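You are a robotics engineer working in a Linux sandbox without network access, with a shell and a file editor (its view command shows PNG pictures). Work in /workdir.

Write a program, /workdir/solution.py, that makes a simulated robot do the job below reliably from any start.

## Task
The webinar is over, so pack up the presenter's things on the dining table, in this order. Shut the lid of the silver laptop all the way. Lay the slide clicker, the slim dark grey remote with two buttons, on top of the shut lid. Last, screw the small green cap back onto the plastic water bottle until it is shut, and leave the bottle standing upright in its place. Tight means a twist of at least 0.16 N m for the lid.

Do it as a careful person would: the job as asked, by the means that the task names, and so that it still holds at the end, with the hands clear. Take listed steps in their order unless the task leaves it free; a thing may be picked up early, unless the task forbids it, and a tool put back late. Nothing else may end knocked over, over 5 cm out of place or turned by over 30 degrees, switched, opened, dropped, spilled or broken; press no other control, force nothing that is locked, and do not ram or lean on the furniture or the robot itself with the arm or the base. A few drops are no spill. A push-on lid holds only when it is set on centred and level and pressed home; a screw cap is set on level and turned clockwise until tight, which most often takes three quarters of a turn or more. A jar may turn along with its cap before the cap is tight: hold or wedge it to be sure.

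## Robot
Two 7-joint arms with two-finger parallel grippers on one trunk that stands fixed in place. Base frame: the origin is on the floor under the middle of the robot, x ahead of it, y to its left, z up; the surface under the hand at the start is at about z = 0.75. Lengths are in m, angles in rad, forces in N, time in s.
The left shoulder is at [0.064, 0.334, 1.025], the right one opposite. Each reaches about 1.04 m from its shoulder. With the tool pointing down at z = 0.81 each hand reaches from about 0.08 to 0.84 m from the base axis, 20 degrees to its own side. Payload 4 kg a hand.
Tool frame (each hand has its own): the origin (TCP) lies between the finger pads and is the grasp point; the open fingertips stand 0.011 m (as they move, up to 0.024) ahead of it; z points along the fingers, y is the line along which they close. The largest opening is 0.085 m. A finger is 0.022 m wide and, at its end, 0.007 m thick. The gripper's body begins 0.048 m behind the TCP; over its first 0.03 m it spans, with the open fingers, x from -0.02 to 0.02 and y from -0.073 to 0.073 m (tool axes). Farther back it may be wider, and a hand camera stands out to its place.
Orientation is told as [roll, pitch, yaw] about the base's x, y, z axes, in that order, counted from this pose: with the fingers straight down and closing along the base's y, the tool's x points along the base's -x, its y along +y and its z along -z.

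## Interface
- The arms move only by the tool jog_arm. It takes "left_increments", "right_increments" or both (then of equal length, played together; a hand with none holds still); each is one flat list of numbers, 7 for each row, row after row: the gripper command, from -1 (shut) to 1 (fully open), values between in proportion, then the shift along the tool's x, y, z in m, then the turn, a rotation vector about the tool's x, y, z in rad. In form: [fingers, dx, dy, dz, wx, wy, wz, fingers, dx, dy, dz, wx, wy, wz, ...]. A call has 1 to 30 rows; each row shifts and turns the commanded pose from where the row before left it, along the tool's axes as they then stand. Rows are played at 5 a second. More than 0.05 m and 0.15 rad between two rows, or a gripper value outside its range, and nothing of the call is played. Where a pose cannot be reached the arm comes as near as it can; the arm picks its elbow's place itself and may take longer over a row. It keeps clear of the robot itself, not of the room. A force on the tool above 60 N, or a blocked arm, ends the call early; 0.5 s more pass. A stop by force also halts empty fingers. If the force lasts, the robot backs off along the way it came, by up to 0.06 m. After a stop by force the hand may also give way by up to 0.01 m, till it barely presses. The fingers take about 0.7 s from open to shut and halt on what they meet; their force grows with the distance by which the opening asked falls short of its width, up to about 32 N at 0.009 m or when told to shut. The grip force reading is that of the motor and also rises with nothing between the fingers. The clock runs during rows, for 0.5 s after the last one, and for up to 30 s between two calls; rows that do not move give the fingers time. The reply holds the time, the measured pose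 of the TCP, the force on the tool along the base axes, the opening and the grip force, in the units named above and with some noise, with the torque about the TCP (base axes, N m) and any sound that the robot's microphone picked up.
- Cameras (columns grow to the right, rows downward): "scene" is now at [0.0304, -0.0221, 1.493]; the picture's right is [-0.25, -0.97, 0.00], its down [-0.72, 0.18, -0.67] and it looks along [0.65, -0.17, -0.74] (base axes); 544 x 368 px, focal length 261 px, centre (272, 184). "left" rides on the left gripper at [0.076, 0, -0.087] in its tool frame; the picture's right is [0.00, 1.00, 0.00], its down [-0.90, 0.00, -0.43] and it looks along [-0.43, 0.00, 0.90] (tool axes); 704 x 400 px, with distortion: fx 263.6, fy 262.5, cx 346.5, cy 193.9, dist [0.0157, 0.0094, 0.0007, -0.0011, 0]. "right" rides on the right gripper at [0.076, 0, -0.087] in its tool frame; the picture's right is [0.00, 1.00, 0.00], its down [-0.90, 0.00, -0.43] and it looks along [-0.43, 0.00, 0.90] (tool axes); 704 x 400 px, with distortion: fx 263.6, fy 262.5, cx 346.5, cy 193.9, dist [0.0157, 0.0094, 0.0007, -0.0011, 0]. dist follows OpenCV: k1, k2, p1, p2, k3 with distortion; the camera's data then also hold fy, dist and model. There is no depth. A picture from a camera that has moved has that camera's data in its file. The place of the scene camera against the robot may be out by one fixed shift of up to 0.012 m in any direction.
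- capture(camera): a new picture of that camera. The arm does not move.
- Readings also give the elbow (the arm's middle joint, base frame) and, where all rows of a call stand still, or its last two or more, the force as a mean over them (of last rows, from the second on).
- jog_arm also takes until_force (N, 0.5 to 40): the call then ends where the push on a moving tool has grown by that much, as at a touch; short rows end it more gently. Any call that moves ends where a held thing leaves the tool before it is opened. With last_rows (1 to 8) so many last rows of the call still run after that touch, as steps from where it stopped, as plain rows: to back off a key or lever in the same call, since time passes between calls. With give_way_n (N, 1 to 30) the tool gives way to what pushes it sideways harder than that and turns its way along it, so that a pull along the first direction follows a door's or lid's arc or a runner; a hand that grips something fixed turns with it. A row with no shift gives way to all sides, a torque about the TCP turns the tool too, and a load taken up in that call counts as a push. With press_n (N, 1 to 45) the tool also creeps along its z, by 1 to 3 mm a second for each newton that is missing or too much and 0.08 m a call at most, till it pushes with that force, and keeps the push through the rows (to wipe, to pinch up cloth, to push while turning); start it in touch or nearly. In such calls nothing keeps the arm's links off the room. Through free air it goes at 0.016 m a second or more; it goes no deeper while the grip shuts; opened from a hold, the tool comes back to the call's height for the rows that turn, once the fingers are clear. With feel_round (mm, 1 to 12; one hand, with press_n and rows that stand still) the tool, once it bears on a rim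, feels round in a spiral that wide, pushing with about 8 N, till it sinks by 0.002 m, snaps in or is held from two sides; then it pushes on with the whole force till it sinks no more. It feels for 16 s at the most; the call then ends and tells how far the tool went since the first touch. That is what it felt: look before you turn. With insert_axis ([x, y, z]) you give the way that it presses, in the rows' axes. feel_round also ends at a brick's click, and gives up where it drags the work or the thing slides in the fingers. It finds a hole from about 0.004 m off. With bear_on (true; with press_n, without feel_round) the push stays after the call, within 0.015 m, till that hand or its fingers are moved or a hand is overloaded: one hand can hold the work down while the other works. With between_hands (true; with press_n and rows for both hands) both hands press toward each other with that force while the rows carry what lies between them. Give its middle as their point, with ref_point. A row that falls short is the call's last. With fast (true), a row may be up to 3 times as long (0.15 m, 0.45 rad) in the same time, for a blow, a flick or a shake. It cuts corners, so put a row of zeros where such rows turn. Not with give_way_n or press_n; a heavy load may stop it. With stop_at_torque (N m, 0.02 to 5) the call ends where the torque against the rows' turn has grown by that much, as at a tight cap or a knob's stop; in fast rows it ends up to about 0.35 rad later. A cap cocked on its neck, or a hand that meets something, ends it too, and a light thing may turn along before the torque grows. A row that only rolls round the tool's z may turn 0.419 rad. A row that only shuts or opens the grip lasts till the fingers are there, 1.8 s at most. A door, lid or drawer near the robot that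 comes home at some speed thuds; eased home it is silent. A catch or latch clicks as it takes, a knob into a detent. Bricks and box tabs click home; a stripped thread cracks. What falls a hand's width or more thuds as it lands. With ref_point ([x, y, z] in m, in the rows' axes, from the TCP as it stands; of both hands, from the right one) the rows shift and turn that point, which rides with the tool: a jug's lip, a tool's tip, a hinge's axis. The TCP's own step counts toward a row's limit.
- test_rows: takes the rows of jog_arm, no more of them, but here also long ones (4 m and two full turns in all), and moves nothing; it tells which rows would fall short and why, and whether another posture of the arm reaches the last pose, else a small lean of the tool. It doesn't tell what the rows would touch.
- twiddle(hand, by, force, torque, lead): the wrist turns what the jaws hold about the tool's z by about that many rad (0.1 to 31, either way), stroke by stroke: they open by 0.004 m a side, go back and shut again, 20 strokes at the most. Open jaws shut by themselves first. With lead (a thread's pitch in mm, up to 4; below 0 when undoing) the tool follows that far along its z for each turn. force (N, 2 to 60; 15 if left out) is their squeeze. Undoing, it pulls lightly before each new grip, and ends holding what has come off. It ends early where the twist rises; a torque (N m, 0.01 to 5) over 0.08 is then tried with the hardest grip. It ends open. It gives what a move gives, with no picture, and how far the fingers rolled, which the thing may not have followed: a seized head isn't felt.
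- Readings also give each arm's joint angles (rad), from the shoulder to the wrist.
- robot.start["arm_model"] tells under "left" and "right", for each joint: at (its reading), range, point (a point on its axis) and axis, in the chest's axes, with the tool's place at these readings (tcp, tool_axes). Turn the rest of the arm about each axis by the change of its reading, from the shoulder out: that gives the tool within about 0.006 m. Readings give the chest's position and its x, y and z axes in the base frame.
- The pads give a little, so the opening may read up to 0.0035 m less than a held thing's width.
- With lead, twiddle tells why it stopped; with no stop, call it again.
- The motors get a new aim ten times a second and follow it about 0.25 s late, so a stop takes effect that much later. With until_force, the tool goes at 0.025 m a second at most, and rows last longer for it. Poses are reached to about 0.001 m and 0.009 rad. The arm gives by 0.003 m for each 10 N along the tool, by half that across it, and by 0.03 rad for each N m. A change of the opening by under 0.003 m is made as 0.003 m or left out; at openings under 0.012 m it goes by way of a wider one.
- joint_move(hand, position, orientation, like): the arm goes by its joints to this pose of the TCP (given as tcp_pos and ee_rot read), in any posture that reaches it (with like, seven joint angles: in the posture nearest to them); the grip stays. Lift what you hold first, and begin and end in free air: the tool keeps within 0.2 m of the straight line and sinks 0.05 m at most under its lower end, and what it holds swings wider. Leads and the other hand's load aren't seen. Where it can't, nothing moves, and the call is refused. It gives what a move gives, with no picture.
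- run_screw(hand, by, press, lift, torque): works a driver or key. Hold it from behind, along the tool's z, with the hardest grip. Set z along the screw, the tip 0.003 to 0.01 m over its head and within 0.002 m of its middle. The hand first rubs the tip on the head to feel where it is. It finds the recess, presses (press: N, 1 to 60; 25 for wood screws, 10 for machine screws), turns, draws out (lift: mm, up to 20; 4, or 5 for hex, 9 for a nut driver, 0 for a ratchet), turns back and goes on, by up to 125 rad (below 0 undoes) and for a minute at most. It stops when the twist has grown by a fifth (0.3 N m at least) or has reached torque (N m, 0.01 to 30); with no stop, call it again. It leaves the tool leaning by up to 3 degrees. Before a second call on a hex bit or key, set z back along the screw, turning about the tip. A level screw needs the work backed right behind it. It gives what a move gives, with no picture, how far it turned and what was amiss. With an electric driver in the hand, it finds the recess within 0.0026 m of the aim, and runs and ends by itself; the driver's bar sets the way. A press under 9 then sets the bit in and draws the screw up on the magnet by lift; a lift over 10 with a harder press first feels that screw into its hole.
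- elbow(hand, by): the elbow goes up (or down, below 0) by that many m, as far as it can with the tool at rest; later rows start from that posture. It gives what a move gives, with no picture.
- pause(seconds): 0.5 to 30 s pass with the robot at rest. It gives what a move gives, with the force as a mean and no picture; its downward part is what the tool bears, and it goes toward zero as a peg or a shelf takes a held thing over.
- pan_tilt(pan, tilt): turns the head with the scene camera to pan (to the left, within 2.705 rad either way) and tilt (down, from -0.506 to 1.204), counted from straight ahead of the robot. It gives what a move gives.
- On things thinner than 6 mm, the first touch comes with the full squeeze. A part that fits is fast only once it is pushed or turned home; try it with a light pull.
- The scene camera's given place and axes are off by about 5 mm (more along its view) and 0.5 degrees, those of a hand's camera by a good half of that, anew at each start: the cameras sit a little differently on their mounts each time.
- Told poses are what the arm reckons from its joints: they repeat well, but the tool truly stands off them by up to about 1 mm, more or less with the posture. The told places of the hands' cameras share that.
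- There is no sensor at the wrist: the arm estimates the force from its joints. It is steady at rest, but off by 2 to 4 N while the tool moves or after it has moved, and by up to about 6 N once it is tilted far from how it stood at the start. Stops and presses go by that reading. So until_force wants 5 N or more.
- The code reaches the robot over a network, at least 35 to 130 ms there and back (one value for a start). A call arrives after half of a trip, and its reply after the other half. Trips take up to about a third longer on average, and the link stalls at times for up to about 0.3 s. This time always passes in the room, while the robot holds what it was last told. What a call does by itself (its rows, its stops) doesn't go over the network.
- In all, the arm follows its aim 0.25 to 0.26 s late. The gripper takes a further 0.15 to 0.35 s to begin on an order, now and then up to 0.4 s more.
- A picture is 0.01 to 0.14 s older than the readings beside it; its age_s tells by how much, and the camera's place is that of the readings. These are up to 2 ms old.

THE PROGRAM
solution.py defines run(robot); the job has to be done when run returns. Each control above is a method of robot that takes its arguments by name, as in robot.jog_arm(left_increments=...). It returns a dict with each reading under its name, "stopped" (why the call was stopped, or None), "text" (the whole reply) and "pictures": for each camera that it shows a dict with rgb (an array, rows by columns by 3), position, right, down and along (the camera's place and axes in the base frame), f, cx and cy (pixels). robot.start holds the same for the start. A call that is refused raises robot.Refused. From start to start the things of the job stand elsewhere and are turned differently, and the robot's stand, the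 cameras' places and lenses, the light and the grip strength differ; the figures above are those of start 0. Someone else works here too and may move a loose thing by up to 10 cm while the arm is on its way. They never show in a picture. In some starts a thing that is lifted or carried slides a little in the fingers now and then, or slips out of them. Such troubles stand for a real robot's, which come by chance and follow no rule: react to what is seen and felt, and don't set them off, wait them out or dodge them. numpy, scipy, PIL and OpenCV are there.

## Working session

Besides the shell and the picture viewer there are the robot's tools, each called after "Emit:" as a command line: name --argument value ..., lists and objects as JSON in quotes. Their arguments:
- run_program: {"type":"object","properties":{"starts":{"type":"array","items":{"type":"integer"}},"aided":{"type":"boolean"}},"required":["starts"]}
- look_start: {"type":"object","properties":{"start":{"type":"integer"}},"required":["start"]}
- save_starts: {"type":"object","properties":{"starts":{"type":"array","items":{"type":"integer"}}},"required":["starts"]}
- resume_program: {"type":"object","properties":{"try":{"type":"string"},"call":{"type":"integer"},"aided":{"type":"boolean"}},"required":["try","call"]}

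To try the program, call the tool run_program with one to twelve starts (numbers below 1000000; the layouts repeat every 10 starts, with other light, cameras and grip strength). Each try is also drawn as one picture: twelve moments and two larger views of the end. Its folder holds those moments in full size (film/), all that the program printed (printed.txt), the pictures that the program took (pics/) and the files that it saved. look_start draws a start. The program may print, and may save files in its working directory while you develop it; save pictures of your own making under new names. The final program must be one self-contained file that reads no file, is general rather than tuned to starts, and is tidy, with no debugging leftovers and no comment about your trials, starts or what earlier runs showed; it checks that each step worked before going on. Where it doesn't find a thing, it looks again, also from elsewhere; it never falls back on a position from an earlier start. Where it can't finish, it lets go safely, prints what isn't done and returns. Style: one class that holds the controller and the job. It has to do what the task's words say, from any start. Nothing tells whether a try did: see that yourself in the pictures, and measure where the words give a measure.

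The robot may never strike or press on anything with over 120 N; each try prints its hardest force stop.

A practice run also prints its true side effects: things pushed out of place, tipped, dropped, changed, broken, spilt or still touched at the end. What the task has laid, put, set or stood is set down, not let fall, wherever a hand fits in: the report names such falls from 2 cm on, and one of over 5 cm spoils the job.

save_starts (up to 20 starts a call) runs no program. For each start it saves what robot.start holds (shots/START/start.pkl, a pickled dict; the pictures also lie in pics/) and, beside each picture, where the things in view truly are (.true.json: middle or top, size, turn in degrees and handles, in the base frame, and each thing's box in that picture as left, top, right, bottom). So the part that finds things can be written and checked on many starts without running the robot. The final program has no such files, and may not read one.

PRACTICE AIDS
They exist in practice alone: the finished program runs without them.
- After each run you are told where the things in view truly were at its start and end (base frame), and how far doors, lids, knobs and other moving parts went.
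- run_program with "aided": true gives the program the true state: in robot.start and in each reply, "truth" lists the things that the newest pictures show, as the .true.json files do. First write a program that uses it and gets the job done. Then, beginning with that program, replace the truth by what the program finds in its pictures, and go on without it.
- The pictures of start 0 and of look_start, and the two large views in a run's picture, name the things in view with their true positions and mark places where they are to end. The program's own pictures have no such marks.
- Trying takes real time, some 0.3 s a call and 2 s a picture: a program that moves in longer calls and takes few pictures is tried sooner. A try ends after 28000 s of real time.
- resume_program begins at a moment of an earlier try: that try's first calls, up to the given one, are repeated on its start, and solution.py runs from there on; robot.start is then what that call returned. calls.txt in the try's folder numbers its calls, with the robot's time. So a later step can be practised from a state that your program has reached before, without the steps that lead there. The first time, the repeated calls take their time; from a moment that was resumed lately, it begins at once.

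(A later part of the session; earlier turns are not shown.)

```bash
cd /workdir && cat src/a_head.py; cat dev/wrap.py; cat dev/build.sh
```

```text
"""Shut the laptop, lay the slide clicker on it, and screw the cap onto the water bottle."""

from contextlib import suppress
from itertools import product

import cv2
import numpy as np
from scipy.ndimage import map_coordinates
from scipy.optimize import minimize
from scipy.spatial.transform import Rotation

# The robot. A tool pose is a position, a yaw and a lean (horizontal direction times angle).
SHOULDER = {"left": np.array([0.06, 0.33, 1.025]), "right": np.array([0.06, -0.33, 1.025])}
OTHER = {"left": "right", "right": "left"}
WRIST_TO_TCP = 0.3095
WRIST_REACH = (0.26, 0.725)
MAX_GAP, FINGER_WIDTH, FINGER_PLAY = 0.085, 0.022, 0.02
OVERTRAVEL = 0.018
UP = np.array([0.0, 0.0, 1.0])
POINTING_DOWN = np.diag([-1.0, 1.0, -1.0])

# The things. Heights count from the table top. A thing's place is x, y and, unless it is round from above, a yaw;
# a clicker that stands on a long side has a roll as well.
TABLE = 0.75
WORK_AREA = (0.25, 0.86, -0.62, 0.40)
LAPTOP_HALF = (0.176, 0.1215)
DECK_HEIGHT, SHUT_HEIGHT = 0.015, 0.023
HINGE_BACK, HINGE_HEIGHT = 0.118, 0.014
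LID_LENGTH, LID_THICKNESS, LID_WIDEST = 0.24, 0.010, np.radians(105)
CLICKER_HALF, CLICKER_HEIGHT = (0.0525, 0.017), 0.018
CAP_RADIUS, CAP_HEIGHT = 0.016, 0.013
BOTTLE_RADIUS, BOTTLE_HEIGHT = 0.032, 0.213
RING_RADIUS, RING_HEIGHT = 0.0157, 0.202
BAND_HEIGHT, LABEL_HEIGHT = 0.070, 0.097
WIDTH = {"clicker": 2 * CLICKER_HALF[1], "cap": 2 * CAP_RADIUS, "bottle": 2 * BOTTLE_RADIUS}
LEAST_LIKENESS = {"open laptop": 0.72, "shut laptop": 0.72, "clicker": 0.8, "cap": 0.8, "bottle": 0.12, "neck": 0.17}

# The thread. The twist's reading is noisy, so either one high reading or a lasting twist has to show a tight cap.
FREE_RUN, FULL_RUN = 4.25, 5.0
HIGH_TWIST, LASTING_TWIST = 0.5, 0.25

# Tilts of the hand about the fingers' closing line; above 0 the camera is on the low side.
GRASP_TILTS = (0.0, 0.25, -0.25, 0.5, -0.5, -0.75)
QUARTER_TURN = (0.68, 0.68 - np.pi / 2)
TOPPLING_ROLL = 0.7

# Places to look from with a hand's camera: x, y, z and the wrist's swivel.
LOOKOUTS = {"left": [(0.47, 0.25, 1.20, 0.55), (0.45, 0.05, 1.15, 0.8), (0.55, 0.20, 1.14, 1.6), (0.34, 0.20, 1.15, 0.55)],
            "right": [(0.42, -0.30, 1.20, 5.75), (0.52, -0.20, 1.14, 5.5), (0.32, -0.25, 1.15, 5.75), (0.47, -0.48, 1.15, 5.75)]}
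ASIDE = {"left": (0.42, 0.36, 1.15, 0.8), "right": (0.35, -0.58, 1.17, 5.6)}


def flat(angle):
    """The horizontal unit vector at this angle."""
    return np.array([np.cos(angle), np.sin(angle), 0.0])


def at_height(xy, z):
    return np.array([xy[0], xy[1], z])


def apart(a, b):
    """Horizontal distance."""
    return float(np.hypot(a[0] - b[0], a[1] - b[1]))


def wrap(angle, period=2 * np.pi):
    return (angle + period / 2) % period - period / 2


def around(place, reach):
    return (place[0] - reach, place[0] + reach, place[1] - reach, place[1] + reach)


def tips_ahead(gap):
    """How far the fingertips stand ahead of the TCP at this opening."""
    return np.sqrt(0.057 ** 2 - (gap / 2 - 0.006) ** 2) - 0.033


def tip_depth(gap, tilt):
    """How far the fingertips' lowest corner is below the TCP."""
    return tips_ahead(gap) * np.cos(tilt) + FINGER_WIDTH / 2 * abs(np.sin(tilt))


def hand_balls(gap):
    """Balls (x, y, z in the tool's axes and radius) that cover the fingers, the wrist and its cameras."""
    half, tip = gap / 2, tips_ahead(gap)
    balls = [(x, half + 0.003, tip - z, 0.006) for x in (-0.006, 0.006) for z in (0.004, 0.02)]
    balls += [(0, half + 0.006, tip - 0.04, 0.015), (0, half + 0.017, tip - 0.06, 0.018), (0, 0.05, -0.072, 0.022),
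              (0, 0.015, -0.065, 0.025), (0.082, 0, -0.1, 0.023), (0.055, 0.028, -0.16, 0.029)]
    balls += [(0, 0, -z, 0.049) for z in (0.12, 0.16, 0.2, 0.24, 0.3)]
    return np.vstack([balls, np.multiply(balls, (1, -1, 1, 1))])


def tool_axes(yaw, lean=(0.0, 0.0)):
    return (Rotation.from_rotvec([lean[1], -lean[0], 0]) * Rotation.from_rotvec(yaw * UP)).as_matrix() @ POINTING_DOWN


def heading(hand, place):
    """The direction from the shoulder to a place. The wrist can swivel from just past it to nearly a full turn on."""
    return np.arctan2(place[1] - SHOULDER[hand][1], place[0] - SHOULDER[hand][0])


def make_pose(place, yaw, lean=(0.0, 0.0)):
    return np.array([*place, yaw, *lean], float)


def swivelled(hand, place, swivel):
    """The pose that points straight down at a place, with the wrist swivelled this far."""
    return make_pose(place, heading(hand, place) + swivel)


def raised(pose, by):
    return pose + make_pose(by * UP, 0.0)


def tilt_of(pose):
    return float(pose[4:] @ flat(pose[3])[:2])


def grip_pose(spot, yaw, tilt, gap):
    """The tilted pose in which the fingertips just touch the surface, astride a low thing that lies at spot."""
    depth = tip_depth(gap, tilt)
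    return make_pose(spot + depth * UP - (depth - 0.012) * np.tan(tilt) * flat(yaw), yaw, tilt * flat(yaw)[:2])


def between(poses, step, turn):
    """Poses along the straight lines through these, in steps of at most this shift and turn."""
    path = [poses[0]]
    for a, b in zip(poses, poses[1:]):
        count = max(1, int(np.ceil(max(np.linalg.norm((b - a)[:3]) / step, np.linalg.norm((b - a)[3:]) / turn))))
        path.extend(np.linspace(a, b, count + 1)[1:])
    return path


def in_reach(hand, pose):
    wrist = pose[:3] - WRIST_TO_TCP * tool_axes(pose[3], pose[4:])[:, 2]
    return WRIST_REACH[0] < np.linalg.norm(wrist - SHOULDER[hand]) < WRIST_REACH[1]




import pickle as _pk, time as _tm, sys as _sys
np.set_printoptions(precision=4, suppress=True, linewidth=200)
import builtins as _bi
def print(*a):
    with open('log.txt','a') as f: _bi.print(*a,file=f)
    if str(a[0]).startswith(('Trouble','The ','Not ','===')): _bi.print(*a)
class _Log:
    def __init__(s, robot):
        s.r=robot; s.Refused=robot.Refused; s.shots=[]; s.n=0; s.truth={}
        s.start=robot.start if 'left_tcp_pos' in robot.start else robot.pause(seconds=0.5)
        s.last=s.start; s.note(robot.start)
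        for cam,c in robot.start.get('pictures',{}).items(): s.keep(cam,c,'start')
    def note(s,r):
        if 'left_tcp_pos' in r: s.last=r
        for x in r.get('truth') or []:
            if 'key' in x['name']: continue
            old=s.truth.get(x['name']); s.truth[x['name']]=x
    def keep(s,cam,c,tag):
        c=dict(c); c.update(tag=tag,cam=cam,truth=dict(s.truth),call=s.n,read={k:v for k,v in s.last.items() if k.startswith(('left_','right_','time'))})
        s.shots.append(c)
    def __getattr__(s,name):
        def f(**kw):
            who=[];fr=_sys._getframe(1)
            while fr and len(who)<6:
                if fr.f_code.co_name not in ('play','follow','attempt','run','look','<lambda>','<module>','_run_code','_run_module_code','run_path','_run_module_as_main'): who.append(fr.f_code.co_name)
                fr=fr.f_back
            if s.n>=MAXCALLS: raise SystemError('call limit')
            s.before=s.last; r=getattr(s.r,name)(**kw); s.n+=1; s.note(r)
            if name=='capture':
                s.keep(kw['camera'],r['pictures'][kw['camera']],who[0]); print(f"#{s.n} pic{len(s.shots)-1} {kw['camera']} {'<'.join(who[:2])}",*[f"{k[:1]}={v['centre']},{v.get('yaw')},{v.get('tilt')}" for k,v in s.truth.items() if k in('lid','slide clicker','water bottle')], s.last.get(kw['camera']+'_tcp_pos'))
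            elif 'left_tcp_pos' in r and name!='pause':
                h=kw.get('hand') or ('right' if 'right_increments' in kw else 'left')
                if name=='joint_move': print('=== joint_move',h,'from',s.before[h+'_tcp_pos'],s.before[h+'_joint angles'],'to',r[h+'_joint angles'])
                ex=[l[:150].replace('the force on the tool changed by as much as was asked','FORCE').split('; the commanded pose')[0] for l in r['text'].split('\n') if not l.startswith(('left_','right_','chest','head','time_s','truth')) and 'joints allow' not in l]
                print(f"#{s.n} t={r['time_s']:.1f} {h[0]} {'<'.join(who[:2])}",r[h+'_tcp_pos'],r[h+'_ee_rot'],'F',r[h+'_contact_force'],'Tz',r[h+'_wrist_torque'][2],'g',r[h+'_finger_gap'],r[h+'_gripper_force'],*ex)
            return r
        return f
def _logged(fn):
    def g(*a,**k):
        t=_tm.process_time(); out=fn(*a,**k); print('     ',fn.__name__,out[0],round(out[1],3),f'{_tm.process_time()-t:.1f}s'); return out
    return g
match_laptop,match_clicker,match_cap,match_bottle,match_ring,match_fallen_clicker=map(_logged,(match_laptop,match_clicker,match_cap,match_bottle,match_ring,match_fallen_clicker))
_btn=match_buttons
def match_buttons(*a):
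    r=_btn(*a); print('=== buttons',np.round(r,3)); return r
_tw=Packer.twist
def _twist(self):
    r=_tw(self); print('      twist',r,'turned',round(self.cap_turned,2),'zero',self.twist_zero); return r
Packer.twist=_twist
_hollow=cap_hollowness
def cap_hollowness(*a):
    r=_hollow(*a); print('      hollow',r>0.33,round(r,2)); return r
MAXCALLS=450
def _main(log): Packer(log).run()
def run(robot):
    log=_Log(robot)
    try: _main(log)
    except SystemError as e: print('===',e)
    finally: _pk.dump(log.shots,open('shots.pkl','wb'))
#!/bin/bash
cd /workdir
cat src/a_head.py src/b_see.py src/c_job.py > solution.py
if [ "$1" = dev ]; then cat dev/wrap.py $2 >> solution.py; fi
python3 -m py_compile solution.py && rm -rf __pycache__; date
```

```bash
cd /workdir && cat src/b_see.py
```

```text
# ---------------------------------------------------------------- pictures

def project(view, points):
    """Pixel places of base-frame points; points outside the lens's field fall off the picture."""
    offset = np.asarray(points, float) - view["position"]
    depth = np.maximum(offset @ view["along"], 1e-3)
    x = np.clip(offset @ view["right"] / depth, -3, 3)
    y = np.clip(offset @ view["down"] / depth, -3, 3)
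    k1, k2, p1, p2, k3 = view.get("dist", np.zeros(5))
    r2 = x * x + y * y
    gain = 1 + r2 * (k1 + r2 * (k2 + r2 * k3))
    u = x * gain + 2 * p1 * x * y + p2 * (r2 + 2 * x * x)
    v = y * gain + 2 * p2 * x * y + p1 * (r2 + 2 * y * y)
    return np.stack([view["cx"] + view["f"] * u, view["cy"] + view.get("fy", view["f"]) * v], -1) - 0.5


def on_plane(view, pixel, z):
    """The point at height z that a pixel shows."""
    lens = np.array([[view["f"], 0, view["cx"]], [0, view.get("fy", view["f"]), view["cy"]], [0, 0, 1]])
    x, y = cv2.undistortPoints(np.array([[pixel]], float) + 0.5, lens, view.get("dist", np.zeros(5)))[0, 0]
    ray = view["along"] + x * view["right"] + y * view["down"]
    return view["position"] + ray * (z - view["position"][2]) / min(ray[2], -1e-3)


def prepare(picture, tool=None, holding_cap=False):
    """Add layers of brightness and colour and a mask of what the hand leaves in sight; tool is (place, axes, gap)."""
    view = dict(picture)
    rgb = view["rgb"].astype(np.float32)
    smooth = cv2.GaussianBlur(rgb, (0, 0), 0.6)
    balance = np.minimum(np.median((smooth[..., 1:2] + 2) / (smooth + 2), (0, 1)), 1)
    red, green, blue = np.log(smooth * balance + 12).transpose(2, 0, 1)
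    view["light"] = np.log(rgb.mean(2) + 25)
    view["dark"] = -view["light"]
    view["green"] = np.clip(green - np.maximum(red, blue), 0, 0.3)
    view["blue"] = 6 * cv2.GaussianBlur(np.log((smooth[..., 2] + 25) / (smooth[..., 0] + 25)), (0, 0), 0.8)
    clear = np.ones(rgb.shape[:2], np.uint8)
    if tool is not None:
        place, axes, gap = tool
        half, tip = gap / 2, tips_ahead(gap)
        finger = [(x, half + y, tip + z) for x in (-0.012, 0.012) for y, z in ((0, 0), (0.009, 0), (0, -0.075), (0.02, -0.04))]
        links = [(x, half + y, tip + z) for x in (-0.018, 0.018) for y, z in ((0, -0.055), (0.026, -0.048), (0.045, -0.08), (0, -0.1))]
        cap = [(x, y, z) for x, y in ((-0.02, 0), (-0.02, 0.016), (0.012, 0.016), (0.018, 0)) for z in (0.008, 0.028)]
        for part in [finger, links] + [cap] * holding_cap:
            for side in (-1, 1):
                corners = project(view, place + (np.array(part) * (1, side, 1)) @ axes.T)
                cv2.fillConvexPoly(clear, cv2.convexHull(np.rint(corners).astype(np.int32)), 0)
    view["clear"] = cv2.erode(clear, np.ones((7, 7), np.uint8)).astype(np.float32)
    return view


def read(view, layer, points):
    """A layer's values at base-frame points (a grid of them), and where they are in sight."""
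    pixels = project(view, points).astype(np.float32)
    values = cv2.remap(view[layer], pixels, None, cv2.INTER_LINEAR, borderMode=cv2.BORDER_REPLICATE)
    return values, cv2.remap(view["clear"], pixels, None, cv2.INTER_LINEAR)


def grid(x0, x1, y0, y1, step):
    return np.meshgrid(np.arange(x0, x1, step), np.arange(y0, y1, step))


def laid_out(u, v, pose, z):
    """Base-frame points for the coordinates u, v of a thing lying at pose (x, y, yaw)."""
    return at_height(pose, z) + u[..., None] * flat(pose[2]) + v[..., None] * flat(pose[2] + np.pi / 2)


def box(u, v, half_u, half_v, soft):
    return np.clip(0.5 - np.maximum(abs(u) - half_u, abs(v) - half_v) / soft, 0, 1)


def likeness(view, layer, shape, pose, z):
    """Correlation of a shape (u, v and the shade there) with a layer at this pose, less for what is out of sight."""
    u, v, shade = shape
    values, weight = read(view, layer, laid_out(u, v, pose, z))
    seen = weight.mean()
    if seen < 0.3:
        return 0.0
    values = values - np.average(values, weights=weight)
    shade = shade - np.average(shade, weights=weight)
    spread = (np.mean(weight * values ** 2) + 0.002) * np.mean(weight * shade ** 2)
    return float(np.mean(weight * values * shade) / np.sqrt(spread + 1e-9) * min(1.0, 0.25 + seen))


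def contrast(view, layer, edge, pose, z, widths):
    """The share of an edge (rows of u, v and the way out) that has higher values inside it than outside."""
    u, v, out_u, out_v = edge.T
    offsets = np.r_[widths, np.negative(widths)][:, None]
    values, seen = read(view, layer, laid_out(u - offsets * out_u, v - offsets * out_v, pose, z))
    (inside, outside), seen = np.split(values, 2), seen.min(0)
    return float(np.sum(seen * np.tanh((inside - outside) / 0.15).mean(0)) / max(seen.sum(), 0.75 * len(seen)))


def best_fit(score, starts):
    """The highest peak of score near the best of these places or poses, and its height."""
    peaks = []
    for start in sorted(starts, key=score, reverse=True)[:5]:
        simplex = np.vstack([start, start + np.diag((0.003, 0.003, 0.05)[:len(start)])])
        peak = minimize(lambda p: -score(p), start, method="Nelder-Mead",
                        options={"initial_simplex": simplex, "xatol": 1e-4, "fatol": 1e-3})
        peaks.append((peak.x, -peak.fun))
    return max(peaks, key=lambda peak: peak[1], default=(None, 0.0))


def candidates(view, layer, shape, z, area):
    """Poses (x, y, yaw) in area at which a shape correlates well with a layer, seen from above at height z."""
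    u, v, shade = shape
    step, margin = u[0, 1] - u[0, 0], np.hypot(u, v).max()
    middle = ((area[0] + area[1]) / 2, (area[2] + area[3]) / 2)
    half = np.hypot(area[1] - area[0], area[3] - area[2]) / 2 + margin
    xs, ys = grid(-half, half, -half, half, step)
    values, weight = read(view, layer, laid_out(xs, ys, (*middle, 0.0), z))
    if weight.sum() < shade.size / 3:
        return []
    nearby = cv2.blur(values * weight, shade.shape) + 1e-3 * np.average(values, weights=weight)
    values = weight * values + (1 - weight) * nearby / (cv2.blur(weight, shade.shape) + 1e-3)
    values = (values - values.mean()).astype(np.float32)
    shade = (shade - shade.mean()).astype(np.float32)
    poses = []
    for yaw in np.arange(0, 2 * np.pi, np.radians(7.5)):
        turn = cv2.getRotationMatrix2D((half / step, half / step), np.degrees(yaw), 1)
        turned = cv2.warpAffine(values, turn, values.shape)
        fit = cv2.matchTemplate(turned, shade, cv2.TM_CCORR)
        rows, columns = fit.shape
        mean, square = (cv2.blur(a, shade.shape[::-1], anchor=(0, 0))[:rows, :columns] for a in (turned, turned ** 2))
        fit /= np.sqrt(np.maximum(square - mean ** 2, 0) + 0.002)
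        a, b = xs[:rows, :columns] - u[0, 0], ys[:rows, :columns] - v[0, 0]
        x = middle[0] + a * np.cos(yaw) - b * np.sin(yaw)
        y = middle[1] + a * np.sin(yaw) + b * np.cos(yaw)
        fit[(x < area[0]) | (x > area[1]) | (y < area[2]) | (y > area[3])] = -np.inf
        for _ in range(3):
            k = np.unravel_index(np.argmax(fit), fit.shape)
            if fit[k] > 0:
                poses.append((x[k], y[k], yaw))
                fit[np.hypot(x - x[k], y - y[k]) < margin] = -np.inf
    return poses


def match_laptop(view, z, area, shut):
    """The pose in area at which the bright lid, or the deck with its dark keys, fits best, and how well."""
    u, v = grid(-0.2, 0.201, -0.145, 0.146 if shut else 0.111, 0.005)
    shape = u, v, box(u, v, *LAPTOP_HALF, 0.008) - (0.0 if shut else 0.8) * box(u, v - 0.042, 0.141, 0.056, 0.008)
    return best_fit(lambda pose: likeness(view, "light", shape, pose, z), candidates(view, "light", shape, z, area))


def match_clicker(view, z, area, layer):
    """The pose in area, on a surface at z, at which the clicker stands out best in a layer and shows its buttons, and how well."""
    (length, width), top = CLICKER_HALF, z + CLICKER_HEIGHT
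    u, v = grid(-0.066, 0.067, -0.03, 0.031, 0.003)
    shape = u, v, box(u, v, length, width, 0.004)
    sides = np.array([(u, side * width, 0, side) for u in np.linspace(-0.045, 0.045, 12) for side in (-1, 1)])
    ends = np.array([(side * length, v, side, 0) for v in np.linspace(-0.01, 0.01, 5) for side in (-1, 1)])
    buttons = np.array([(u + 0.008 * np.cos(a), 0.008 * np.sin(a), np.cos(a), np.sin(a))
                        for u in (0.005, 0.0295) for a in np.arange(12) * np.pi / 6])

    def score(pose):
        body = [contrast(view, layer, edge, pose, top - 0.005, (0.002, 0.004, 0.006)) for edge in (sides, ends)]
        return 0.4 * body[0] + 0.25 * body[1] + 0.35 * contrast(view, "light", buttons, pose, top + 0.001, (0.002, 0.003))

    return best_fit(score, candidates(view, layer, shape, top - 0.005, area))


def match_fallen_clicker(view, z, area, layer, on_side):
    """The same by the outline alone, which counts for less: the clicker lies face down on z, or stands there on a long side."""
    length, (width, height) = CLICKER_HALF[0], (WIDTH["clicker"], CLICKER_HEIGHT)[::-1 if on_side else 1]
    u, v = grid(-0.066, 0.067, -width / 2 - 0.015, width / 2 + 0.016, 0.003)
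    shape = u, v, box(u, v, length, width / 2 + 0.002, 0.004)
    edges = [np.array([(u, side * width / 2, 0, side) for u in np.linspace(-0.042, 0.042, 12)]) for side in (-1, 1)]
    edges += [np.array([(side * length, v, side, 0) for v in (-0.003, 0.0, 0.003)]) for side in (-1, 1)]

    def score(pose):
        camera = [(view["position"][:2] - pose[:2]) @ flat(pose[2] + turn)[:2] for turn in (0, np.pi / 2)]
        rises = [0.005 if (camera - edge[0, :2]) @ edge[0, 2:] > 0 else height - 0.005 for edge in edges]
        fits = [contrast(view, layer, edge, pose, z + rise, (0.002, 0.004, 0.006)) for edge, rise in zip(edges, rises)]
        return np.average(fits, weights=(3, 3, 2, 2))

    pose, fit = best_fit(score, candidates(view, layer, shape, z + 0.65 * height, area))
    return np.append(pose, np.pi / 2) if on_side and pose is not None else pose, fit - 0.08


def match_buttons(view, face, axis):
    """How far along an upright face, with this middle and long axis, two light buttons show side by side, and how plainly."""
    u, v = grid(-0.04, 0.0405, -0.008, 0.0055, 0.001)
    centres = face + u[..., None] * axis + v[..., None] * UP
    discs = np.zeros(u.shape)
    for angle in np.arange(12) * np.pi / 6:
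        way = np.cos(angle) * axis + np.sin(angle) * UP
        inside, outside = (read(view, "light", centres + radius * way)[0] for radius in (0.0055, 0.0105))
        discs += np.tanh((inside - outside) / 0.1) / 12
    pairs = np.minimum(discs[:, 24:], discs[:, :-24]).max(0)
    return u[0, 12 + np.argmax(pairs)], float(pairs.max())


def cap_score(view, place, z):
    """How much of a cap's outline is a green edge. It lies flat on a surface at z or, given a yaw, stands on its side."""
    axis, across, rise = (UP, flat(0.0), CAP_HEIGHT / 2) if len(place) == 2 else (flat(place[2]), UP, CAP_RADIUS)
    angles = np.linspace(0, 2 * np.pi, 48, endpoint=False)[:, None]
    rim = at_height(place, z + rise) + CAP_RADIUS * (np.cos(angles) * across + np.sin(angles) * np.cross(axis, across))
    rims = project(view, np.vstack([rim + CAP_HEIGHT / 2 * axis, rim - CAP_HEIGHT / 2 * axis]))
    hull = rims[cv2.convexHull(rims.astype(np.float32), returnPoints=False).ravel()] @ (1, 1j)
    run = np.cumsum(abs(hull - np.roll(hull, 1))) + 1e-9
    outline = np.interp(angles.ravel() / (2 * np.pi) * run[-1], run, hull, period=run[-1])
    ways = np.exp(1j * np.angle(np.roll(outline, -1) - np.roll(outline, 1))) * -1j
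    inside, outside = (map_coordinates(view["green"], [edge.imag, edge.real], order=1)
                       for edge in (outline - 1.5 * ways, outline + 2.5 * ways))
    return float(np.mean(np.tanh((inside - outside) / 0.12)))


def match_cap(view, z, area):
    """The place in area, on a surface at z, of the green patch that is most like a cap, and how like."""
    _, labels, stats, _ = cv2.connectedComponentsWithStats((view["green"] > 0.1).astype(np.uint8))
    lying, standing = [np.array([area[0] + area[1], area[2] + area[3]]) / 2], []
    for label in np.flatnonzero(stats[1:, cv2.CC_STAT_AREA] >= 20) + 1:
        pixel = cv2.convexHull(cv2.findNonZero((labels == label).astype(np.uint8)))[:, 0].mean(0)
        low, high = (on_plane(view, pixel, z + rise)[:2] for rise in (CAP_HEIGHT / 2, CAP_RADIUS))
        if area[0] < low[0] < area[1] and area[2] < low[1] < area[3]:
            lying += [low + (a, b) for a in (-0.004, 0, 0.004) for b in (-0.004, 0, 0.004)]
            standing += [np.array([*high, yaw]) for yaw in np.arange(0, np.pi, 0.2)]
    lying, standing = (best_fit(lambda place: cap_score(view, place, z), places) for places in (lying, standing))
    return max(lying, (standing[0], standing[1] - 0.05), key=lambda fit: fit[1])


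def cap_edges(view, centre):
    """The picture's rows of the upper and the lower edge of a cap that is held in the fingers."""
    column, row = np.rint(project(view, centre)).astype(int)
    red, green, blue = view["rgb"][:, column - 8:column + 9].mean(1).T
    slope = np.gradient(cv2.GaussianBlur(green - (red + blue) / 2, (0, 0), 1.0).ravel())
    return row + np.array([np.argmax(slope[row - 45:row - 20]) - 45, np.argmin(slope[row + 20:row + 45]) + 20])


def cap_hollowness(view, top):
    """How much darker than its rim the middle of the cap's upper face is, with white glare taken out."""
    red, green, blue = (view["rgb"].astype(np.float32).transpose(2, 0, 1) / 255) ** 2.2
    matt = np.log(np.maximum(green - (red + blue) / 2, 0) + 0.004) / 2.2
    radius, angle = np.meshgrid(np.linspace(0, CAP_RADIUS, 33), np.linspace(0, 2 * np.pi, 48, endpoint=False))
    face = laid_out(radius * np.cos(angle), radius * np.sin(angle), (*top[:2], 0.0), top[2])
    shades, _ = read({**view, "matt": matt}, "matt", face)
    return float(np.median(shades[:, radius[0] > 0.0132].max(1)) - shades[radius < 0.0108].mean())


def ring_score(view, x, y, table):
    """How plainly the near arc of the neck's green ring shows round each place of a grid."""
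    facing = np.arctan2(view["position"][1] - y, view["position"][0] - x)
    centre = np.stack([x, y, np.full_like(x, table + RING_HEIGHT)], -1)
    thirds = np.zeros((3,) + x.shape)
    for k, turn in enumerate(np.linspace(-1.75, 1.75, 18)):
        way = np.stack([np.cos(facing + turn), np.sin(facing + turn), 0 * x], -1)
        on, seen = read(view, "green", centre + RING_RADIUS * way)
        inside, outside = (read(view, "green", centre + (RING_RADIUS + r) * way)[0] for r in (-0.007, 0.007))
        thirds[k // 6] += seen * (np.sqrt(on) - np.sqrt((inside + outside) / 2)) / 6
    return (thirds.mean(0) + thirds.min(0)) / 2


def label_score(view, x, y, table):
    """How plainly the label, white over a green band, shows on a bottle at each place of a grid."""
    facing = np.arctan2(view["position"][1] - y, view["position"][0] - x)
    band, white = np.zeros(x.shape), np.zeros(x.shape)
    for turn in np.linspace(-1.0, 1.0, 7):
        wall = np.stack([x + BOTTLE_RADIUS * np.cos(facing + turn), y + BOTTLE_RADIUS * np.sin(facing + turn), 0 * x + table], -1)
        on, seen = read(view, "green", wall + BAND_HEIGHT * UP)
        above, below = (read(view, "green", wall + h * UP)[0] for h in (LABEL_HEIGHT, BAND_HEIGHT - 0.025))
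        band += seen * (np.sqrt(on) - np.sqrt((above + below) / 2)) / 7
        white += seen * (read(view, "light", wall + LABEL_HEIGHT * UP)[0] - read(view, "light", wall + BAND_HEIGHT * UP)[0]) / 7
    return np.minimum(band, white + 0.1)


def match_bottle(views, table, area):
    """The place in area where ring and label agree best over the views, and how well."""
    x, y = grid(*area, 0.003)
    ring = sum(np.maximum(ring_score(view, x, y, table), 0) for view in views)
    label = sum(np.maximum(label_score(view, x, y, table), 0) for view in views)
    score = np.sqrt(ring * cv2.dilate(label, np.ones((3, 3), np.uint8)))
    k = np.unravel_index(np.argmax(score), score.shape)
    return np.array([x[k], y[k]]), float(score[k])


def match_ring(view, table, area):
    """The neck's place in area, finely, from a close view of its ring, and how plainly that shows."""
    x, y = grid(*area, 0.00025)
    plainly_green = {**view, "green": np.maximum(view["green"] - 0.06, 0)}
    score = cv2.GaussianBlur(ring_score(plainly_green, x, y, table), (0, 0), 3)
    k = np.unravel_index(np.argmax(score), score.shape)
    return np.array([x[k], y[k]]), float(score[k])
```

```bash
cd /workdir && sed -n 160,216p src/c_job.py; ls runs | tail -20; cat dev/x_cap.py; cat dev/x_drop.py; cat dev/x_jm.py
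```

```text
        joints = self.now[f"{hand}_joint angles"]
        return abs(joints[2]) > 1.0 + joints[1] / 2 or abs(joints[4]) > 1.5

    def untwist(self, hand, post):
        """Lift the hand well over the bottle and, if a way is found, swing the arm into its plain posture at a post."""
        self.to_height(hand, max(self.tool(hand)[0][2], post[2]), step=0.04)
        way, side = heading(hand, post), 1 if hand == "right" else -1
        like = [side * way, 0.2, 0.0, 1.3, 0.0, 1.7, side * (post[3] - np.pi)]
        if self.tool(hand)[0][2] > self.table + BOTTLE_HEIGHT + 0.12:
            with suppress(self.robot.Refused):
                self.now = self.robot.joint_move(hand=hand, position=post[:3], orientation=(0, 0, wrap(way + post[3])), like=like)

    def go_to(self, hand, post):
        if self.twisted(hand) and not self.held[hand]:
            self.untwist(hand, post)
        self.travel(hand, swivelled(hand, post[:3], post[3]))

    def stand_aside(self, hand):
        if not self.held[hand]:
            self.asked_gap[hand] = MAX_GAP
        if self.twisted(hand) or np.linalg.norm(self.tool(hand)[0] - ASIDE[hand][:3]) > 0.02:
            self.go_to(hand, ASIDE[hand])

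    # ------------------------------------------------------------ looking

    def look(self, camera):
        self.now = self.robot.pause(seconds=0.5)
        self.check_grips()
        return self.prepared(camera, self.robot.capture(camera=camera)["pictures"][camera])

    def prepared(self, camera, picture):
        if camera == "scene":
            return prepare(picture)
        return prepare(picture, self.tool(camera), self.held[camera] == "cap")

    def over_laptop(self, place, margin=0.0):
        laptop = self.where["laptop"]
        offset = at_height(place, 0) - at_height(laptop, 0)
        return all(abs(offset @ flat(laptop[2] + k * np.pi / 2)) < LAPTOP_HALF[k] - margin for k in (0, 1))

    def surface(self, place):
        """The height of what a thing at this place lies on."""
        return self.table + SHUT_HEIGHT * (self.lid_shut and self.over_laptop(place))

    def on_surfaces(self, match):
        """The fits that match(z, on_lid) gives on the table and on the shut lid, as far as they lie there."""
        found = []
        for on_lid in (False, True)[:1 + self.lid_shut]:
            z = self.table + on_lid * SHUT_HEIGHT
            found += [fit for fit in match(z, on_lid) if fit[0] is not None and abs(self.surface(fit[0]) - z) < 0.01]
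        return found

    def clicker_fits(self, view, area):
        """Fits of the clicker, buttons up. Failing a good one, it may have tumbled near where it left the fingers."""
        layers = (["blue"], ["blue", "dark"])
        found = self.on_surfaces(lambda z, on_lid: [match_clicker(view, z, area, layer) for layer in layers[on_lid]])
        if "clicker" in self.left_at and all(score < 0.9 for _, score in found):
033_start443
034_start544
035_start544
036_start26
036_start30
036_start31
036_start33
036_start35
036_start37
037_start26
038_start26
039_start26
040_start26
041_start26
042_start5
043_start9
044_start5
045_start9
046_start9
047_start30
MAXCALLS=200
def _main(log):
    P=Packer(log)
    W=WHERE[int(P.tool('right')[0][1]<-0.2)]
    P.where={k:np.array(v) for k,v in W.items()}
    P.lid_shut=True; P.near_side=min(min(v[0] for v in W.values()),0.45)+0.02
    P.asked_gap['right']=0.0
    if P.tool('left')[2]<0.08: P.asked_gap['left']=P.tool('left')[2]
    P.let_go()
    print("===",P.attempt(P.screw_cap_on,4) and P.attempt(P.tighten_cap,1) and P.attempt(P.stand_bottle,2))
WHERE=[{'laptop':[0.715,0.193,2.635],'bottle':[0.665,-0.183],'clicker':[0.712,0.195,1.06]},
       {'laptop':[0.765,0.143,2.635],'bottle':[0.468,-0.389],'clicker':[0.732,0.154,-0.506]}]
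def _main(log):
    P=Packer(log)
    P.where={k:np.array(v) for k,v in WHERE.items()}
    P.lid_shut=True; P.near_side=min(v[0] for v in WHERE.values())+0.02
    for f in SHARES:
        if not P.attempt(P.take_cap,3): print("=== FAILED"); return
        print("=== taken; drop at",f)
        a=P.pose('right'); b=P.hover_pose(5.7-np.pi)
        path=between([a,b],0.025,0.12); n=max(2,int(f*(len(path)-1)))
        path=path[:n+1]; axes=[tool_axes(p[3],p[4:]) for p in path]
        rows=[]
        for k in range(n):
            rows+=[-1.0 if k<n-3 else 0.3,*(axes[k].T@(path[k+1]-path[k])[:3]),*Rotation.from_matrix(axes[k].T@axes[k+1]).as_rotvec()]
        if P.clearance(path,np.vstack([hand_balls(0.055),P.load]),['bottle']).min()<0.01:
            P.travel('right',b); P.held['right']=None; P.fingers('right',0.055)
        else:
            P.now=log.jog_arm(right_increments=[float(x) for x in rows]); P.held['right']=None; P.asked_gap['right']=0.055
        del P.where['cap']; P.let_go()
    print("=== last",P.attempt(P.take_cap,3)); P.let_go()
WHERE={'laptop':[0.715,0.193,2.635],'bottle':[0.665,-0.183],'clicker':[0.706,0.192,1.06],'cap':[0.45,-0.1]}
SHARES=[0.6,0.9,0.45,0.75,1.0,0.3]
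MAXCALLS=70
def _main(log):
    P=Packer(log)
    def J(h): return np.round(P.now[h+'_joint angles'],2)
    for h in ('right','left'): P.go_to(h,LOOKOUTS[h][0]); print('===',h,J(h))
    P.stand_aside('left')
    for h,pos,yaw,like in (('right',(0.47,-0.14,1.12),3.06,[0.33,0.68,-0.46,1.2,-2.8,-1.5,2.17]),('left',(0.42,0.36,1.15),3.2,[-0.98,0.66,-1.83,1.38,-2.46,-1.89,2.39])):
        try: P.now=log.joint_move(hand=h,position=pos,orientation=(0,0,wrap(yaw)),like=like)
        except log.Refused as e: print('=== no entry',h,e)
        print('=== twisted',P.twisted(h)); P.attempt(lambda: P.stand_aside(h),2); print('===',h,J(h))
    for sw,spot in ((1.4,(0.47,-0.12)),(2.0,(0.47,-0.12)),(4.3,(0.47,-0.12)),(4.9,(0.47,-0.12))):
        spot=at_height(spot,0.80); yaw=heading('right',spot)+sw
        def go():
            P.travel('right',make_pose(spot+0.25*UP,yaw)); P.follow('right',[grip_pose(spot,yaw,0.68,0.03)]); a=J('right'); P.follow('right',[grip_pose(spot,yaw,-0.89,0.03)]); b=J('right')
            P.follow('right',[make_pose(spot+0.1*UP,yaw)]); print('===',sw,a,b,J('right'))
        P.attempt(go,1)
```

```bash
cd /workdir && dev/build.sh dev
```

```text
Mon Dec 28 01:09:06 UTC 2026
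```

Emit:
run_program --starts '[20,22,5,9]' --aided true

```text
start 20: the program ran to its end; ended at 227 s after 120 calls; force stops 0; side effects: none; picture: runs/048_start20/film.png
truly, at the start (base frame, m): laptop lid middle [0.595, -0.029, 0.872], turned to 101.5 degrees (shut 0.0, open 105.0); slide clicker middle [0.333, -0.296, 0.759], turned -71.0 degrees; laptop middle [0.667, 0.099, 0.759], turned 151.0 degrees; water bottle middle [0.626, -0.427, 0.856], turned -165.0 degrees; clicker back button middle [0.335, -0.302, 0.768], slid to -0.0 (shut 0.0, open 0.002); clicker next button middle [0.343, -0.324, 0.768], slid to -0.0 (shut 0.0, open 0.002); lid middle [0.4, -0.2, 0.756], turned 0.0 degrees; left mouse button middle [0.345, 0.109, 0.771], slid to -0.0 (shut 0.0, open 0.001); mouse wheel middle [0.332, 0.118, 0.772], turned to 0.0 degrees (shut 0.0, open 360.0); right mouse button middle [0.319, 0.126, 0.771], slid to -0.0 (shut 0.0, open 0.001); computer mouse middle [0.346, 0.139, 0.768], turned 146.0 degrees
truly, at the end (base frame, m): laptop lid middle [0.665, 0.093, 0.77], turned to -0.0 degrees (shut 0.0, open 105.0); slide clicker middle [0.663, 0.094, 0.782], turned 61.0 degrees; laptop middle [0.668, 0.099, 0.758], turned 151.0 degrees; water bottle middle [0.626, -0.427, 0.856], turned -165.0 degrees; lid middle [0.626, -0.427, 0.96], turned -139.0 degrees; mouse pad middle [0.374, 0.152, 0.762], turned 0.0 degrees; computer mouse middle [0.346, 0.139, 0.768], turned 146.0 degrees
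truly, parts that move: laptop lid turns from 0 (shut) to 105 (open) degrees: 101.5 at the start, -0 to 101.5 on the way, -0 at the end; clicker back button slides from 0 (shut) to 2 (open) mm: -0 at the start, -0 to -0 on the way, -0 at the end; clicker next button slides from 0 (shut) to 2 (open) mm: -0 at the start, -0 to -0 on the way, -0 at the end; left mouse button slides from 0 (shut) to 1 (open) mm: -0 at the start, -0 to -0 on the way, -0 at the end; mouse wheel turns from 0 (shut) to 360 (open) degrees: 0 at the start, 0 to 0 on the way, 0 at the end; right mouse button slides from 0 (shut) to 1 (open) mm: -0 at the start, -0 to -0 on the way, -0 at the end; f10 key slides from 0 (shut) to 2 (open) mm: -0 at the start, -0 to -0 on the way, -0 at the end; quieter key slides from 0 (shut) to 2 (open) mm: -0 at the start, -0 to -0 on the way, -0 at the end
=== joint_move right from [0.3622, -0.2842, 1.1998] [1.915, -0.361, 1.23, 1.4, 0.353, 1.848, 2.536] to [0.122, 0.126, 0.052, 1.229, -0.007, 1.785, 2.62]
The cap is tight after 0.77 turns, at 0.52 N m.
=== joint_move left from [0.4196, 0.3593, 1.1499] [-0.97, 0.684, -1.854, 1.379, -2.449, -1.901, 2.363] to [-0.161, 0.115, -0.086, 1.403, 0.007, 1.623, 2.335]
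The laptop is shut, the clicker lies on it and the bottle is closed.

start 22: the program ran to its end; ended at 248 s after 136 calls; force stops 0; side effects: none; picture: runs/048_start22/film.png
truly, at the start (base frame, m): laptop lid middle [0.645, 0.021, 0.872], turned to 101.5 degrees (shut 0.0, open 105.0); slide clicker middle [0.373, 0.01, 0.759], turned -48.0 degrees; laptop middle [0.717, 0.149, 0.759], turned 151.0 degrees; water bottle middle [0.504, -0.447, 0.856], turned -140.0 degrees; left mouse button middle [0.395, 0.159, 0.771], slid to -0.0 (shut 0.0, open 0.001); mouse wheel middle [0.382, 0.168, 0.772], turned to 0.0 degrees (shut 0.0, open 360.0); right mouse button middle [0.369, 0.176, 0.771], slid to -0.0 (shut 0.0, open 0.001); computer mouse middle [0.396, 0.189, 0.768], turned 146.0 degrees; power key middle [0.56, 0.133, 0.765], slid to -0.0 (shut 0.0, open 0.002); clicker back button middle [0.377, 0.006, 0.768], slid to -0.0 (shut 0.0, open 0.002); mouse pad middle [0.424, 0.202, 0.762], turned 0.0 degrees; delete key middle [0.573, 0.145, 0.765], slid to -0.0 (shut 0.0, open 0.002); louder key middle [0.578, 0.123, 0.765], slid to -0.0 (shut 0.0, open 0.002); clicker next button middle [0.393, -0.012, 0.768], slid to -0.0 (shut 0.0, open 0.002); lid middle [0.45, -0.15, 0.756], turned 0.0 degrees; backslash key middle [0.578, 0.165, 0.765], slid to -0.0 (shut 0.0, open 0.002)
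truly, at the end (base frame, m): laptop lid middle [0.715, 0.143, 0.77], turned to -0.0 degrees (shut 0.0, open 105.0); slide clicker middle [0.715, 0.145, 0.782], turned 61.0 degrees; laptop middle [0.718, 0.149, 0.758], turned 151.0 degrees; water bottle middle [0.504, -0.447, 0.856], turned -141.0 degrees; lid middle [0.504, -0.447, 0.96], turned -147.0 degrees; mouse pad middle [0.424, 0.202, 0.762], turned 0.0 degrees; computer mouse middle [0.396, 0.189, 0.768], turned 146.0 degrees; right mouse button middle [0.369, 0.176, 0.771], slid to -0.0 (shut 0.0, open 0.001); mouse wheel middle [0.382, 0.168, 0.772], turned to 0.0 degrees (shut 0.0, open 360.0); left mouse button middle [0.395, 0.159, 0.771], slid to -0.0 (shut 0.0, open 0.001)
truly, parts that move: laptop lid turns from 0 (shut) to 105 (open) degrees: 101.5 at the start, -0 to 101.5 on the way, -0 at the end; left mouse button slides from 0 (shut) to 1 (open) mm: -0 at the start, -0 to -0 on the way, -0 at the end; mouse wheel turns from 0 (shut) to 360 (open) degrees: 0 at the start, 0 to 0 on the way, 0 at the end; right mouse button slides from 0 (shut) to 1 (open) mm: -0 at the start, -0 to -0 on the way, -0 at the end; power key slides from 0 (shut) to 2 (open) mm: -0 at the start, -0 to -0 on the way, -0 at the end; clicker back button slides from 0 (shut) to 2 (open) mm: -0 at the start, -0 to -0 on the way, -0 at the end; delete key slides from 0 (shut) to 2 (open) mm: -0 at the start, -0 to -0 on the way, -0 at the end; louder key slides from 0 (shut) to 2 (open) mm: -0 at the start, -0 to -0 on the way, -0 at the end
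The cap is tight after 0.79 turns, at 0.54 N m.
Trouble: the left hand did not get there (out of reach).
=== joint_move left from [0.4191, 0.3592, 1.1496] [-0.871, 0.841, -2.054, 1.388, -2.3, -2.051, 3.061] to [-0.141, 0.112, -0.061, 1.407, 0.005, 1.62, 2.337]
The laptop is shut, the clicker lies on it and the bottle is closed.

start 5: the program ran to its end; ended at 238 s after 135 calls; force stops 0; side effects: none; picture: runs/048_start5/film.png
truly, at the start (base frame, m): laptop lid middle [0.645, 0.071, 0.872], turned to 101.5 degrees (shut 0.0, open 105.0); slide clicker middle [0.464, -0.229, 0.759], turned -19.0 degrees; laptop middle [0.717, 0.199, 0.759], turned 151.0 degrees; water bottle middle [0.665, -0.183, 0.856], turned 46.0 degrees; clicker back button middle [0.47, -0.231, 0.768], slid to -0.0 (shut 0.0, open 0.002); clicker next button middle [0.492, -0.239, 0.768], slid to -0.0 (shut 0.0, open 0.002); lid middle [0.45, -0.1, 0.756], turned 0.0 degrees
truly, at the end (base frame, m): laptop lid middle [0.715, 0.193, 0.77], turned to -0.0 degrees (shut 0.0, open 105.0); slide clicker middle [0.727, 0.215, 0.782], turned 61.0 degrees; laptop middle [0.718, 0.199, 0.758], turned 151.0 degrees; water bottle middle [0.666, -0.183, 0.856], turned 35.0 degrees; computer mouse middle [0.396, 0.239, 0.768], turned 146.0 degrees; mouse pad middle [0.424, 0.252, 0.762], turned 0.0 degrees; right mouse button middle [0.369, 0.226, 0.771], slid to -0.0 (shut 0.0, open 0.001); left mouse button middle [0.395, 0.209, 0.771], slid to -0.0 (shut 0.0, open 0.001)
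truly, parts that move: laptop lid turns from 0 (shut) to 105 (open) degrees: 101.5 at the start, -0 to 101.5 on the way, -0 at the end; clicker back button slides from 0 (shut) to 2 (open) mm: -0 at the start, -0 to -0 on the way, -0 at the end; clicker next button slides from 0 (shut) to 2 (open) mm: -0 at the start, -0 to -0 on the way, -0 at the end; mouse wheel turns from 0 (shut) to 360 (open) degrees: 0 at the start, 0 to 0 on the way, 0 at the end; left mouse button slides from 0 (shut) to 1 (open) mm: -0 at the start, -0 to -0 on the way, -0 at the end; right mouse button slides from 0 (shut) to 1 (open) mm: -0 at the start, -0 to -0 on the way, -0 at the end; power key slides from 0 (shut) to 2 (open) mm: -0 at the start, -0 to -0 on the way, -0 at the end; quieter key slides from 0 (shut) to 2 (open) mm: -0 at the start, -0 to -0 on the way, -0 at the end
Trouble: the clicker slipped out of the fingers.
The cap is tight after 0.79 turns, at 0.56 N m.
The laptop is shut, the clicker lies on it and the bottle is closed.

start 9: the program ran to its end; ended at 265 s after 142 calls; force stops 0; side effects: none; picture: runs/048_start9/film.png
truly, at the start (base frame, m): laptop lid middle [0.695, 0.021, 0.872], turned to 101.5 degrees (shut 0.0, open 105.0); slide clicker middle [0.464, -0.257, 0.759], turned -60.0 degrees; laptop middle [0.767, 0.149, 0.759], turned 151.0 degrees; water bottle middle [0.468, -0.389, 0.856], turned 163.0 degrees; right mouse button middle [0.419, 0.176, 0.771], slid to -0.0 (shut 0.0, open 0.001); left mouse button middle [0.445, 0.159, 0.771], slid to -0.0 (shut 0.0, open 0.001); computer mouse middle [0.446, 0.189, 0.768], turned 146.0 degrees; mouse pad middle [0.474, 0.202, 0.762], turned 0.0 degrees; clicker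 back button middle [0.467, -0.262, 0.768], slid to -0.0 (shut 0.0, open 0.002); clicker next button middle [0.479, -0.283, 0.768], slid to -0.0 (shut 0.0, open 0.002)
truly, at the end (base frame, m): laptop lid middle [0.765, 0.143, 0.77], turned to -0.0 degrees (shut 0.0, open 105.0); slide clicker middle [0.735, 0.164, 0.782], turned 61.0 degrees; laptop middle [0.768, 0.149, 0.758], turned 151.0 degrees; water bottle middle [0.468, -0.389, 0.856], turned 163.0 degrees; lid middle [0.468, -0.389, 0.96], turned -56.0 degrees; right mouse button middle [0.419, 0.176, 0.771], slid to -0.0 (shut 0.0, open 0.001); computer mouse middle [0.446, 0.189, 0.768], turned 146.0 degrees; mouse pad middle [0.474, 0.202, 0.762], turned 0.0 degrees; mouse wheel middle [0.432, 0.168, 0.772], turned to 0.0 degrees (shut 0.0, open 360.0); left mouse button middle [0.445, 0.159, 0.771], slid to -0.0 (shut 0.0, open 0.001)
truly, parts that move: laptop lid turns from 0 (shut) to 105 (open) degrees: 101.5 at the start, -0 to 101.5 on the way, -0 at the end; right mouse button slides from 0 (shut) to 1 (open) mm: -0 at the start, -0 to -0 on the way, -0 at the end; left mouse button slides from 0 (shut) to 1 (open) mm: -0 at the start, -0 to -0 on the way, -0 at the end; clicker back button slides from 0 (shut) to 2 (open) mm: -0 at the start, -0 to -0 on the way, -0 at the end; clicker next button slides from 0 (shut) to 2 (open) mm: -0 at the start, -0 to -0 on the way, -0 at the end; f10 key slides from 0 (shut) to 2 (open) mm: -0 at the start, -0 to -0 on the way, -0 at the end; quieter key slides from 0 (shut) to 2 (open) mm: -0 at the start, -0 to -0 on the way, -0 at the end; f9 key slides from 0 (shut) to 2 (open) mm: -0 at the start, -0 to -0 on the way, -0 at the end
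=== joint_move right from [0.3798, -0.26, 1.2017] [2.189, -0.459, 1.278, 1.339, 0.466, 1.908, 2.363] to [0.098, 0.127, 0.023, 1.227, -0.003, 1.784, 2.62]
Trouble: the cap has slid in the fingers.
The cap is tight after 0.76 turns, at 0.64 N m.
The laptop is shut, the clicker lies on it and the bottle is closed.
=== joint_move right from [0.4671, -0.3879, 1.1703] [0.663, 0.407, 1.335, 1.215, -0.407, 1.803, -1.84] to [-0.703, 0.171, 0.019, 1.272, -0.007, 1.7, 2.468]
```

```bash
cd /workdir; grep -n -A22 "The cap is tight" runs/048_start22/log.txt | cut -c1-260; grep -n "hold_bottle" runs/048_start22/log.txt | cut -c1-200; head -3 runs/048_start22/calls.txt | cut -c1-300; grep -n "" runs/048_start22/calls.txt | tail -16 | cut -c1-200
```

```text
134:The cap is tight after 0.79 turns, at 0.54 N m.
135-#118 t=205.4 r fingers<release [0.503, -0.4478, 0.9787] [-0.003, 0.0, 0.513] F [0.4, -1.0, 0.0] Tz 0.03 g 0.0525 0.1
136-#119 t=206.8 r to_height<stand_bottle [0.5032, -0.4478, 1.041] [-0.004, 0.0, 0.506] F [-0.2, 0.3, -0.5] Tz -0.06 g 0.0525 0.1
137-#120 t=208.2 l fingers<release [0.5045, -0.4474, 0.8399] [0.003, 1.37, 2.091] F [-4.0, -0.1, -0.8] Tz 0.57 g 0.084 0.1
138-#121 t=211.0 l leave_bottle<stand_bottle [0.4326, -0.3204, 0.8704] [0.003, 1.37, 2.091] F [-3.9, 0.2, -0.1] Tz 0.53 g 0.084 0.0
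139-#122 t=216.5 l leave_bottle<stand_bottle [0.4194, 0.3583, 1.1512] [0.004, -0.002, -3.063] F [-0.4, -0.4, 0.6] Tz 0.0 g 0.084 0.1
140-#123 t=217.3 l to_height<untwist [0.4197, 0.3584, 1.1512] [0.0, -0.002, -3.061] F [0.2, -0.4, 0.8] Tz -0.01 g 0.084 0.1
141-#124 t=220.0 l travel<go_to [0.4191, 0.3591, 1.1495] [-0.002, 0.0, 2.33] F [-0.5, 0.4, 0.1] Tz 0.05 g 0.084 0.1 left hand out of reach, approached as far as the arm can: row 9 (row 9: joint 6, 7 at its end (1 is at the shoulder); short by 0.001 m and 0.105
142-Trouble: the left hand did not get there (out of reach).
143-#125 t=221.0 r fingers<release [0.5036, -0.4479, 1.0408] [-0.004, 0.002, 0.506] F [-0.5, -0.8, -0.1] Tz 0.0 g 0.0525 0.0
144-#126 t=222.3 r to_height<let_go [0.5043, -0.4478, 1.0229] [-0.003, 0.002, 0.504] F [0.2, -0.8, 0.4] Tz 0.11 g 0.0525 0.0
145-#127 t=223.1 r fingers<release [0.5042, -0.4479, 1.0232] [-0.003, 0.0, 0.504] F [0.2, -0.8, 0.4] Tz 0.12 g 0.0525 0.1
146-#128 t=223.9 r to_height<stand_bottle [0.5034, -0.4476, 1.0436] [-0.003, 0.0, 0.506] F [0.2, -1.7, -0.1] Tz -0.02 g 0.0525 0.1
147-#129 t=224.7 l to_height<untwist [0.4191, 0.3592, 1.1496] [-0.002, 0.0, 2.33] F [-0.5, 0.4, 0.0] Tz 0.04 g 0.084 0.1
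148-=== joint_move left from [0.4191, 0.3592, 1.1496] [-0.871, 0.841, -2.054, 1.388, -2.3, -2.051, 3.061] to [-0.141, 0.112, -0.061, 1.407, 0.005, 1.62, 2.337]
149-#130 t=236.3 l untwist<go_to [0.4198, 0.3604, 1.1502] [-0.003, -0.003, 0.887] F [0.4, -0.9, -0.9] Tz 0.04 g 0.084 0.1
150-#131 t=237.1 l travel<go_to [0.4202, 0.3599, 1.1501] [0.004, 0.0, 0.878] F [0.6, -1.0, 1.0] Tz 0.06 g 0.084 0.0
151-#133 pic19 right stand_bottle<_main s=[0.715, 0.145, 0.782],61.0,0 w=[0.504, -0.447, 0.856],-141.0,0 l=[0.504, -0.447, 0.96],-147.0,0 [0.5038, -0.4475, 1.043]
152-      match_cap [ 0.5018 -0.4453] 0.973 0.7s
153-The laptop is shut, the clicker lies on it and the bottle is closed.
154-#134 t=246.0 r travel<go_to [0.3787, -0.556, 1.145] [0.0, 0.004, -2.223] F [-0.1, -2.1, -0.2] Tz -0.16 g 0.0853 0.0
155-#135 t=248.2 r travel<go_to [0.3497, -0.5806, 1.1689] [0.007, 0.002, -1.394] F [0.6, -0.7, 0.3] Tz -0.21 g 0.0853 0.1
81:#65 t=144.4 l hold_bottle<screw_cap_on [0.4305, -0.3195, 0.8694] [0.005, 1.374, 2.094] F [-3.7, 0.1, 1.5] Tz 0.67 g 0.0853 0.2
82:#66 t=146.2 l hold_bottle<screw_cap_on [0.4728, -0.3922, 0.8529] [-0.004, 1.372, 2.086] F [-3.4, 0.2, -1.7] Tz 0.65 g 0.0853 0.1
83:#68 pic16 right see_neck<hold_bottle s=[0.715, 0.145, 0.782],61.0,0 w=[0.504, -0.447, 0.856],-140.0,0 l=[0.511, -0.45, 0.998],122.0,1 [0.5114, -0.4499, 1.0175]
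85:#69 t=149.2 l hold_bottle<screw_cap_on [0.5039, -0.4477, 0.8393] [-0.004, 1.372, 2.087] F [-3.5, -0.2, 0.9] Tz 0.57 g 0.0853 0.1
86:#71 pic17 right see_neck<hold_bottle s=[0.715, 0.145, 0.782],61.0,0 w=[0.504, -0.447, 0.856],-140.0,0 l=[0.511, -0.45, 0.998],122.0,1 [0.5114, -0.45, 1.0175]
1 1.0 s jog_arm
2 2.5 s jog_arm
3 3.7 s pause
120:120 208.2 s jog_arm
121:121 211.0 s jog_arm
122:122 216.5 s jog_arm
123:123 217.3 s jog_arm
124:124 220.0 s jog_arm
125:125 221.0 s jog_arm
126:126 222.3 s jog_arm
127:127 223.1 s jog_arm
128:128 223.9 s jog_arm
129:129 224.7 s jog_arm
130:130 236.3 s joint_move
131:131 237.1 s jog_arm
132:132 238.3 s pause
133:133 238.4 s capture
134:134 246.0 s jog_arm
135:135 248.2 s jog_arm
```

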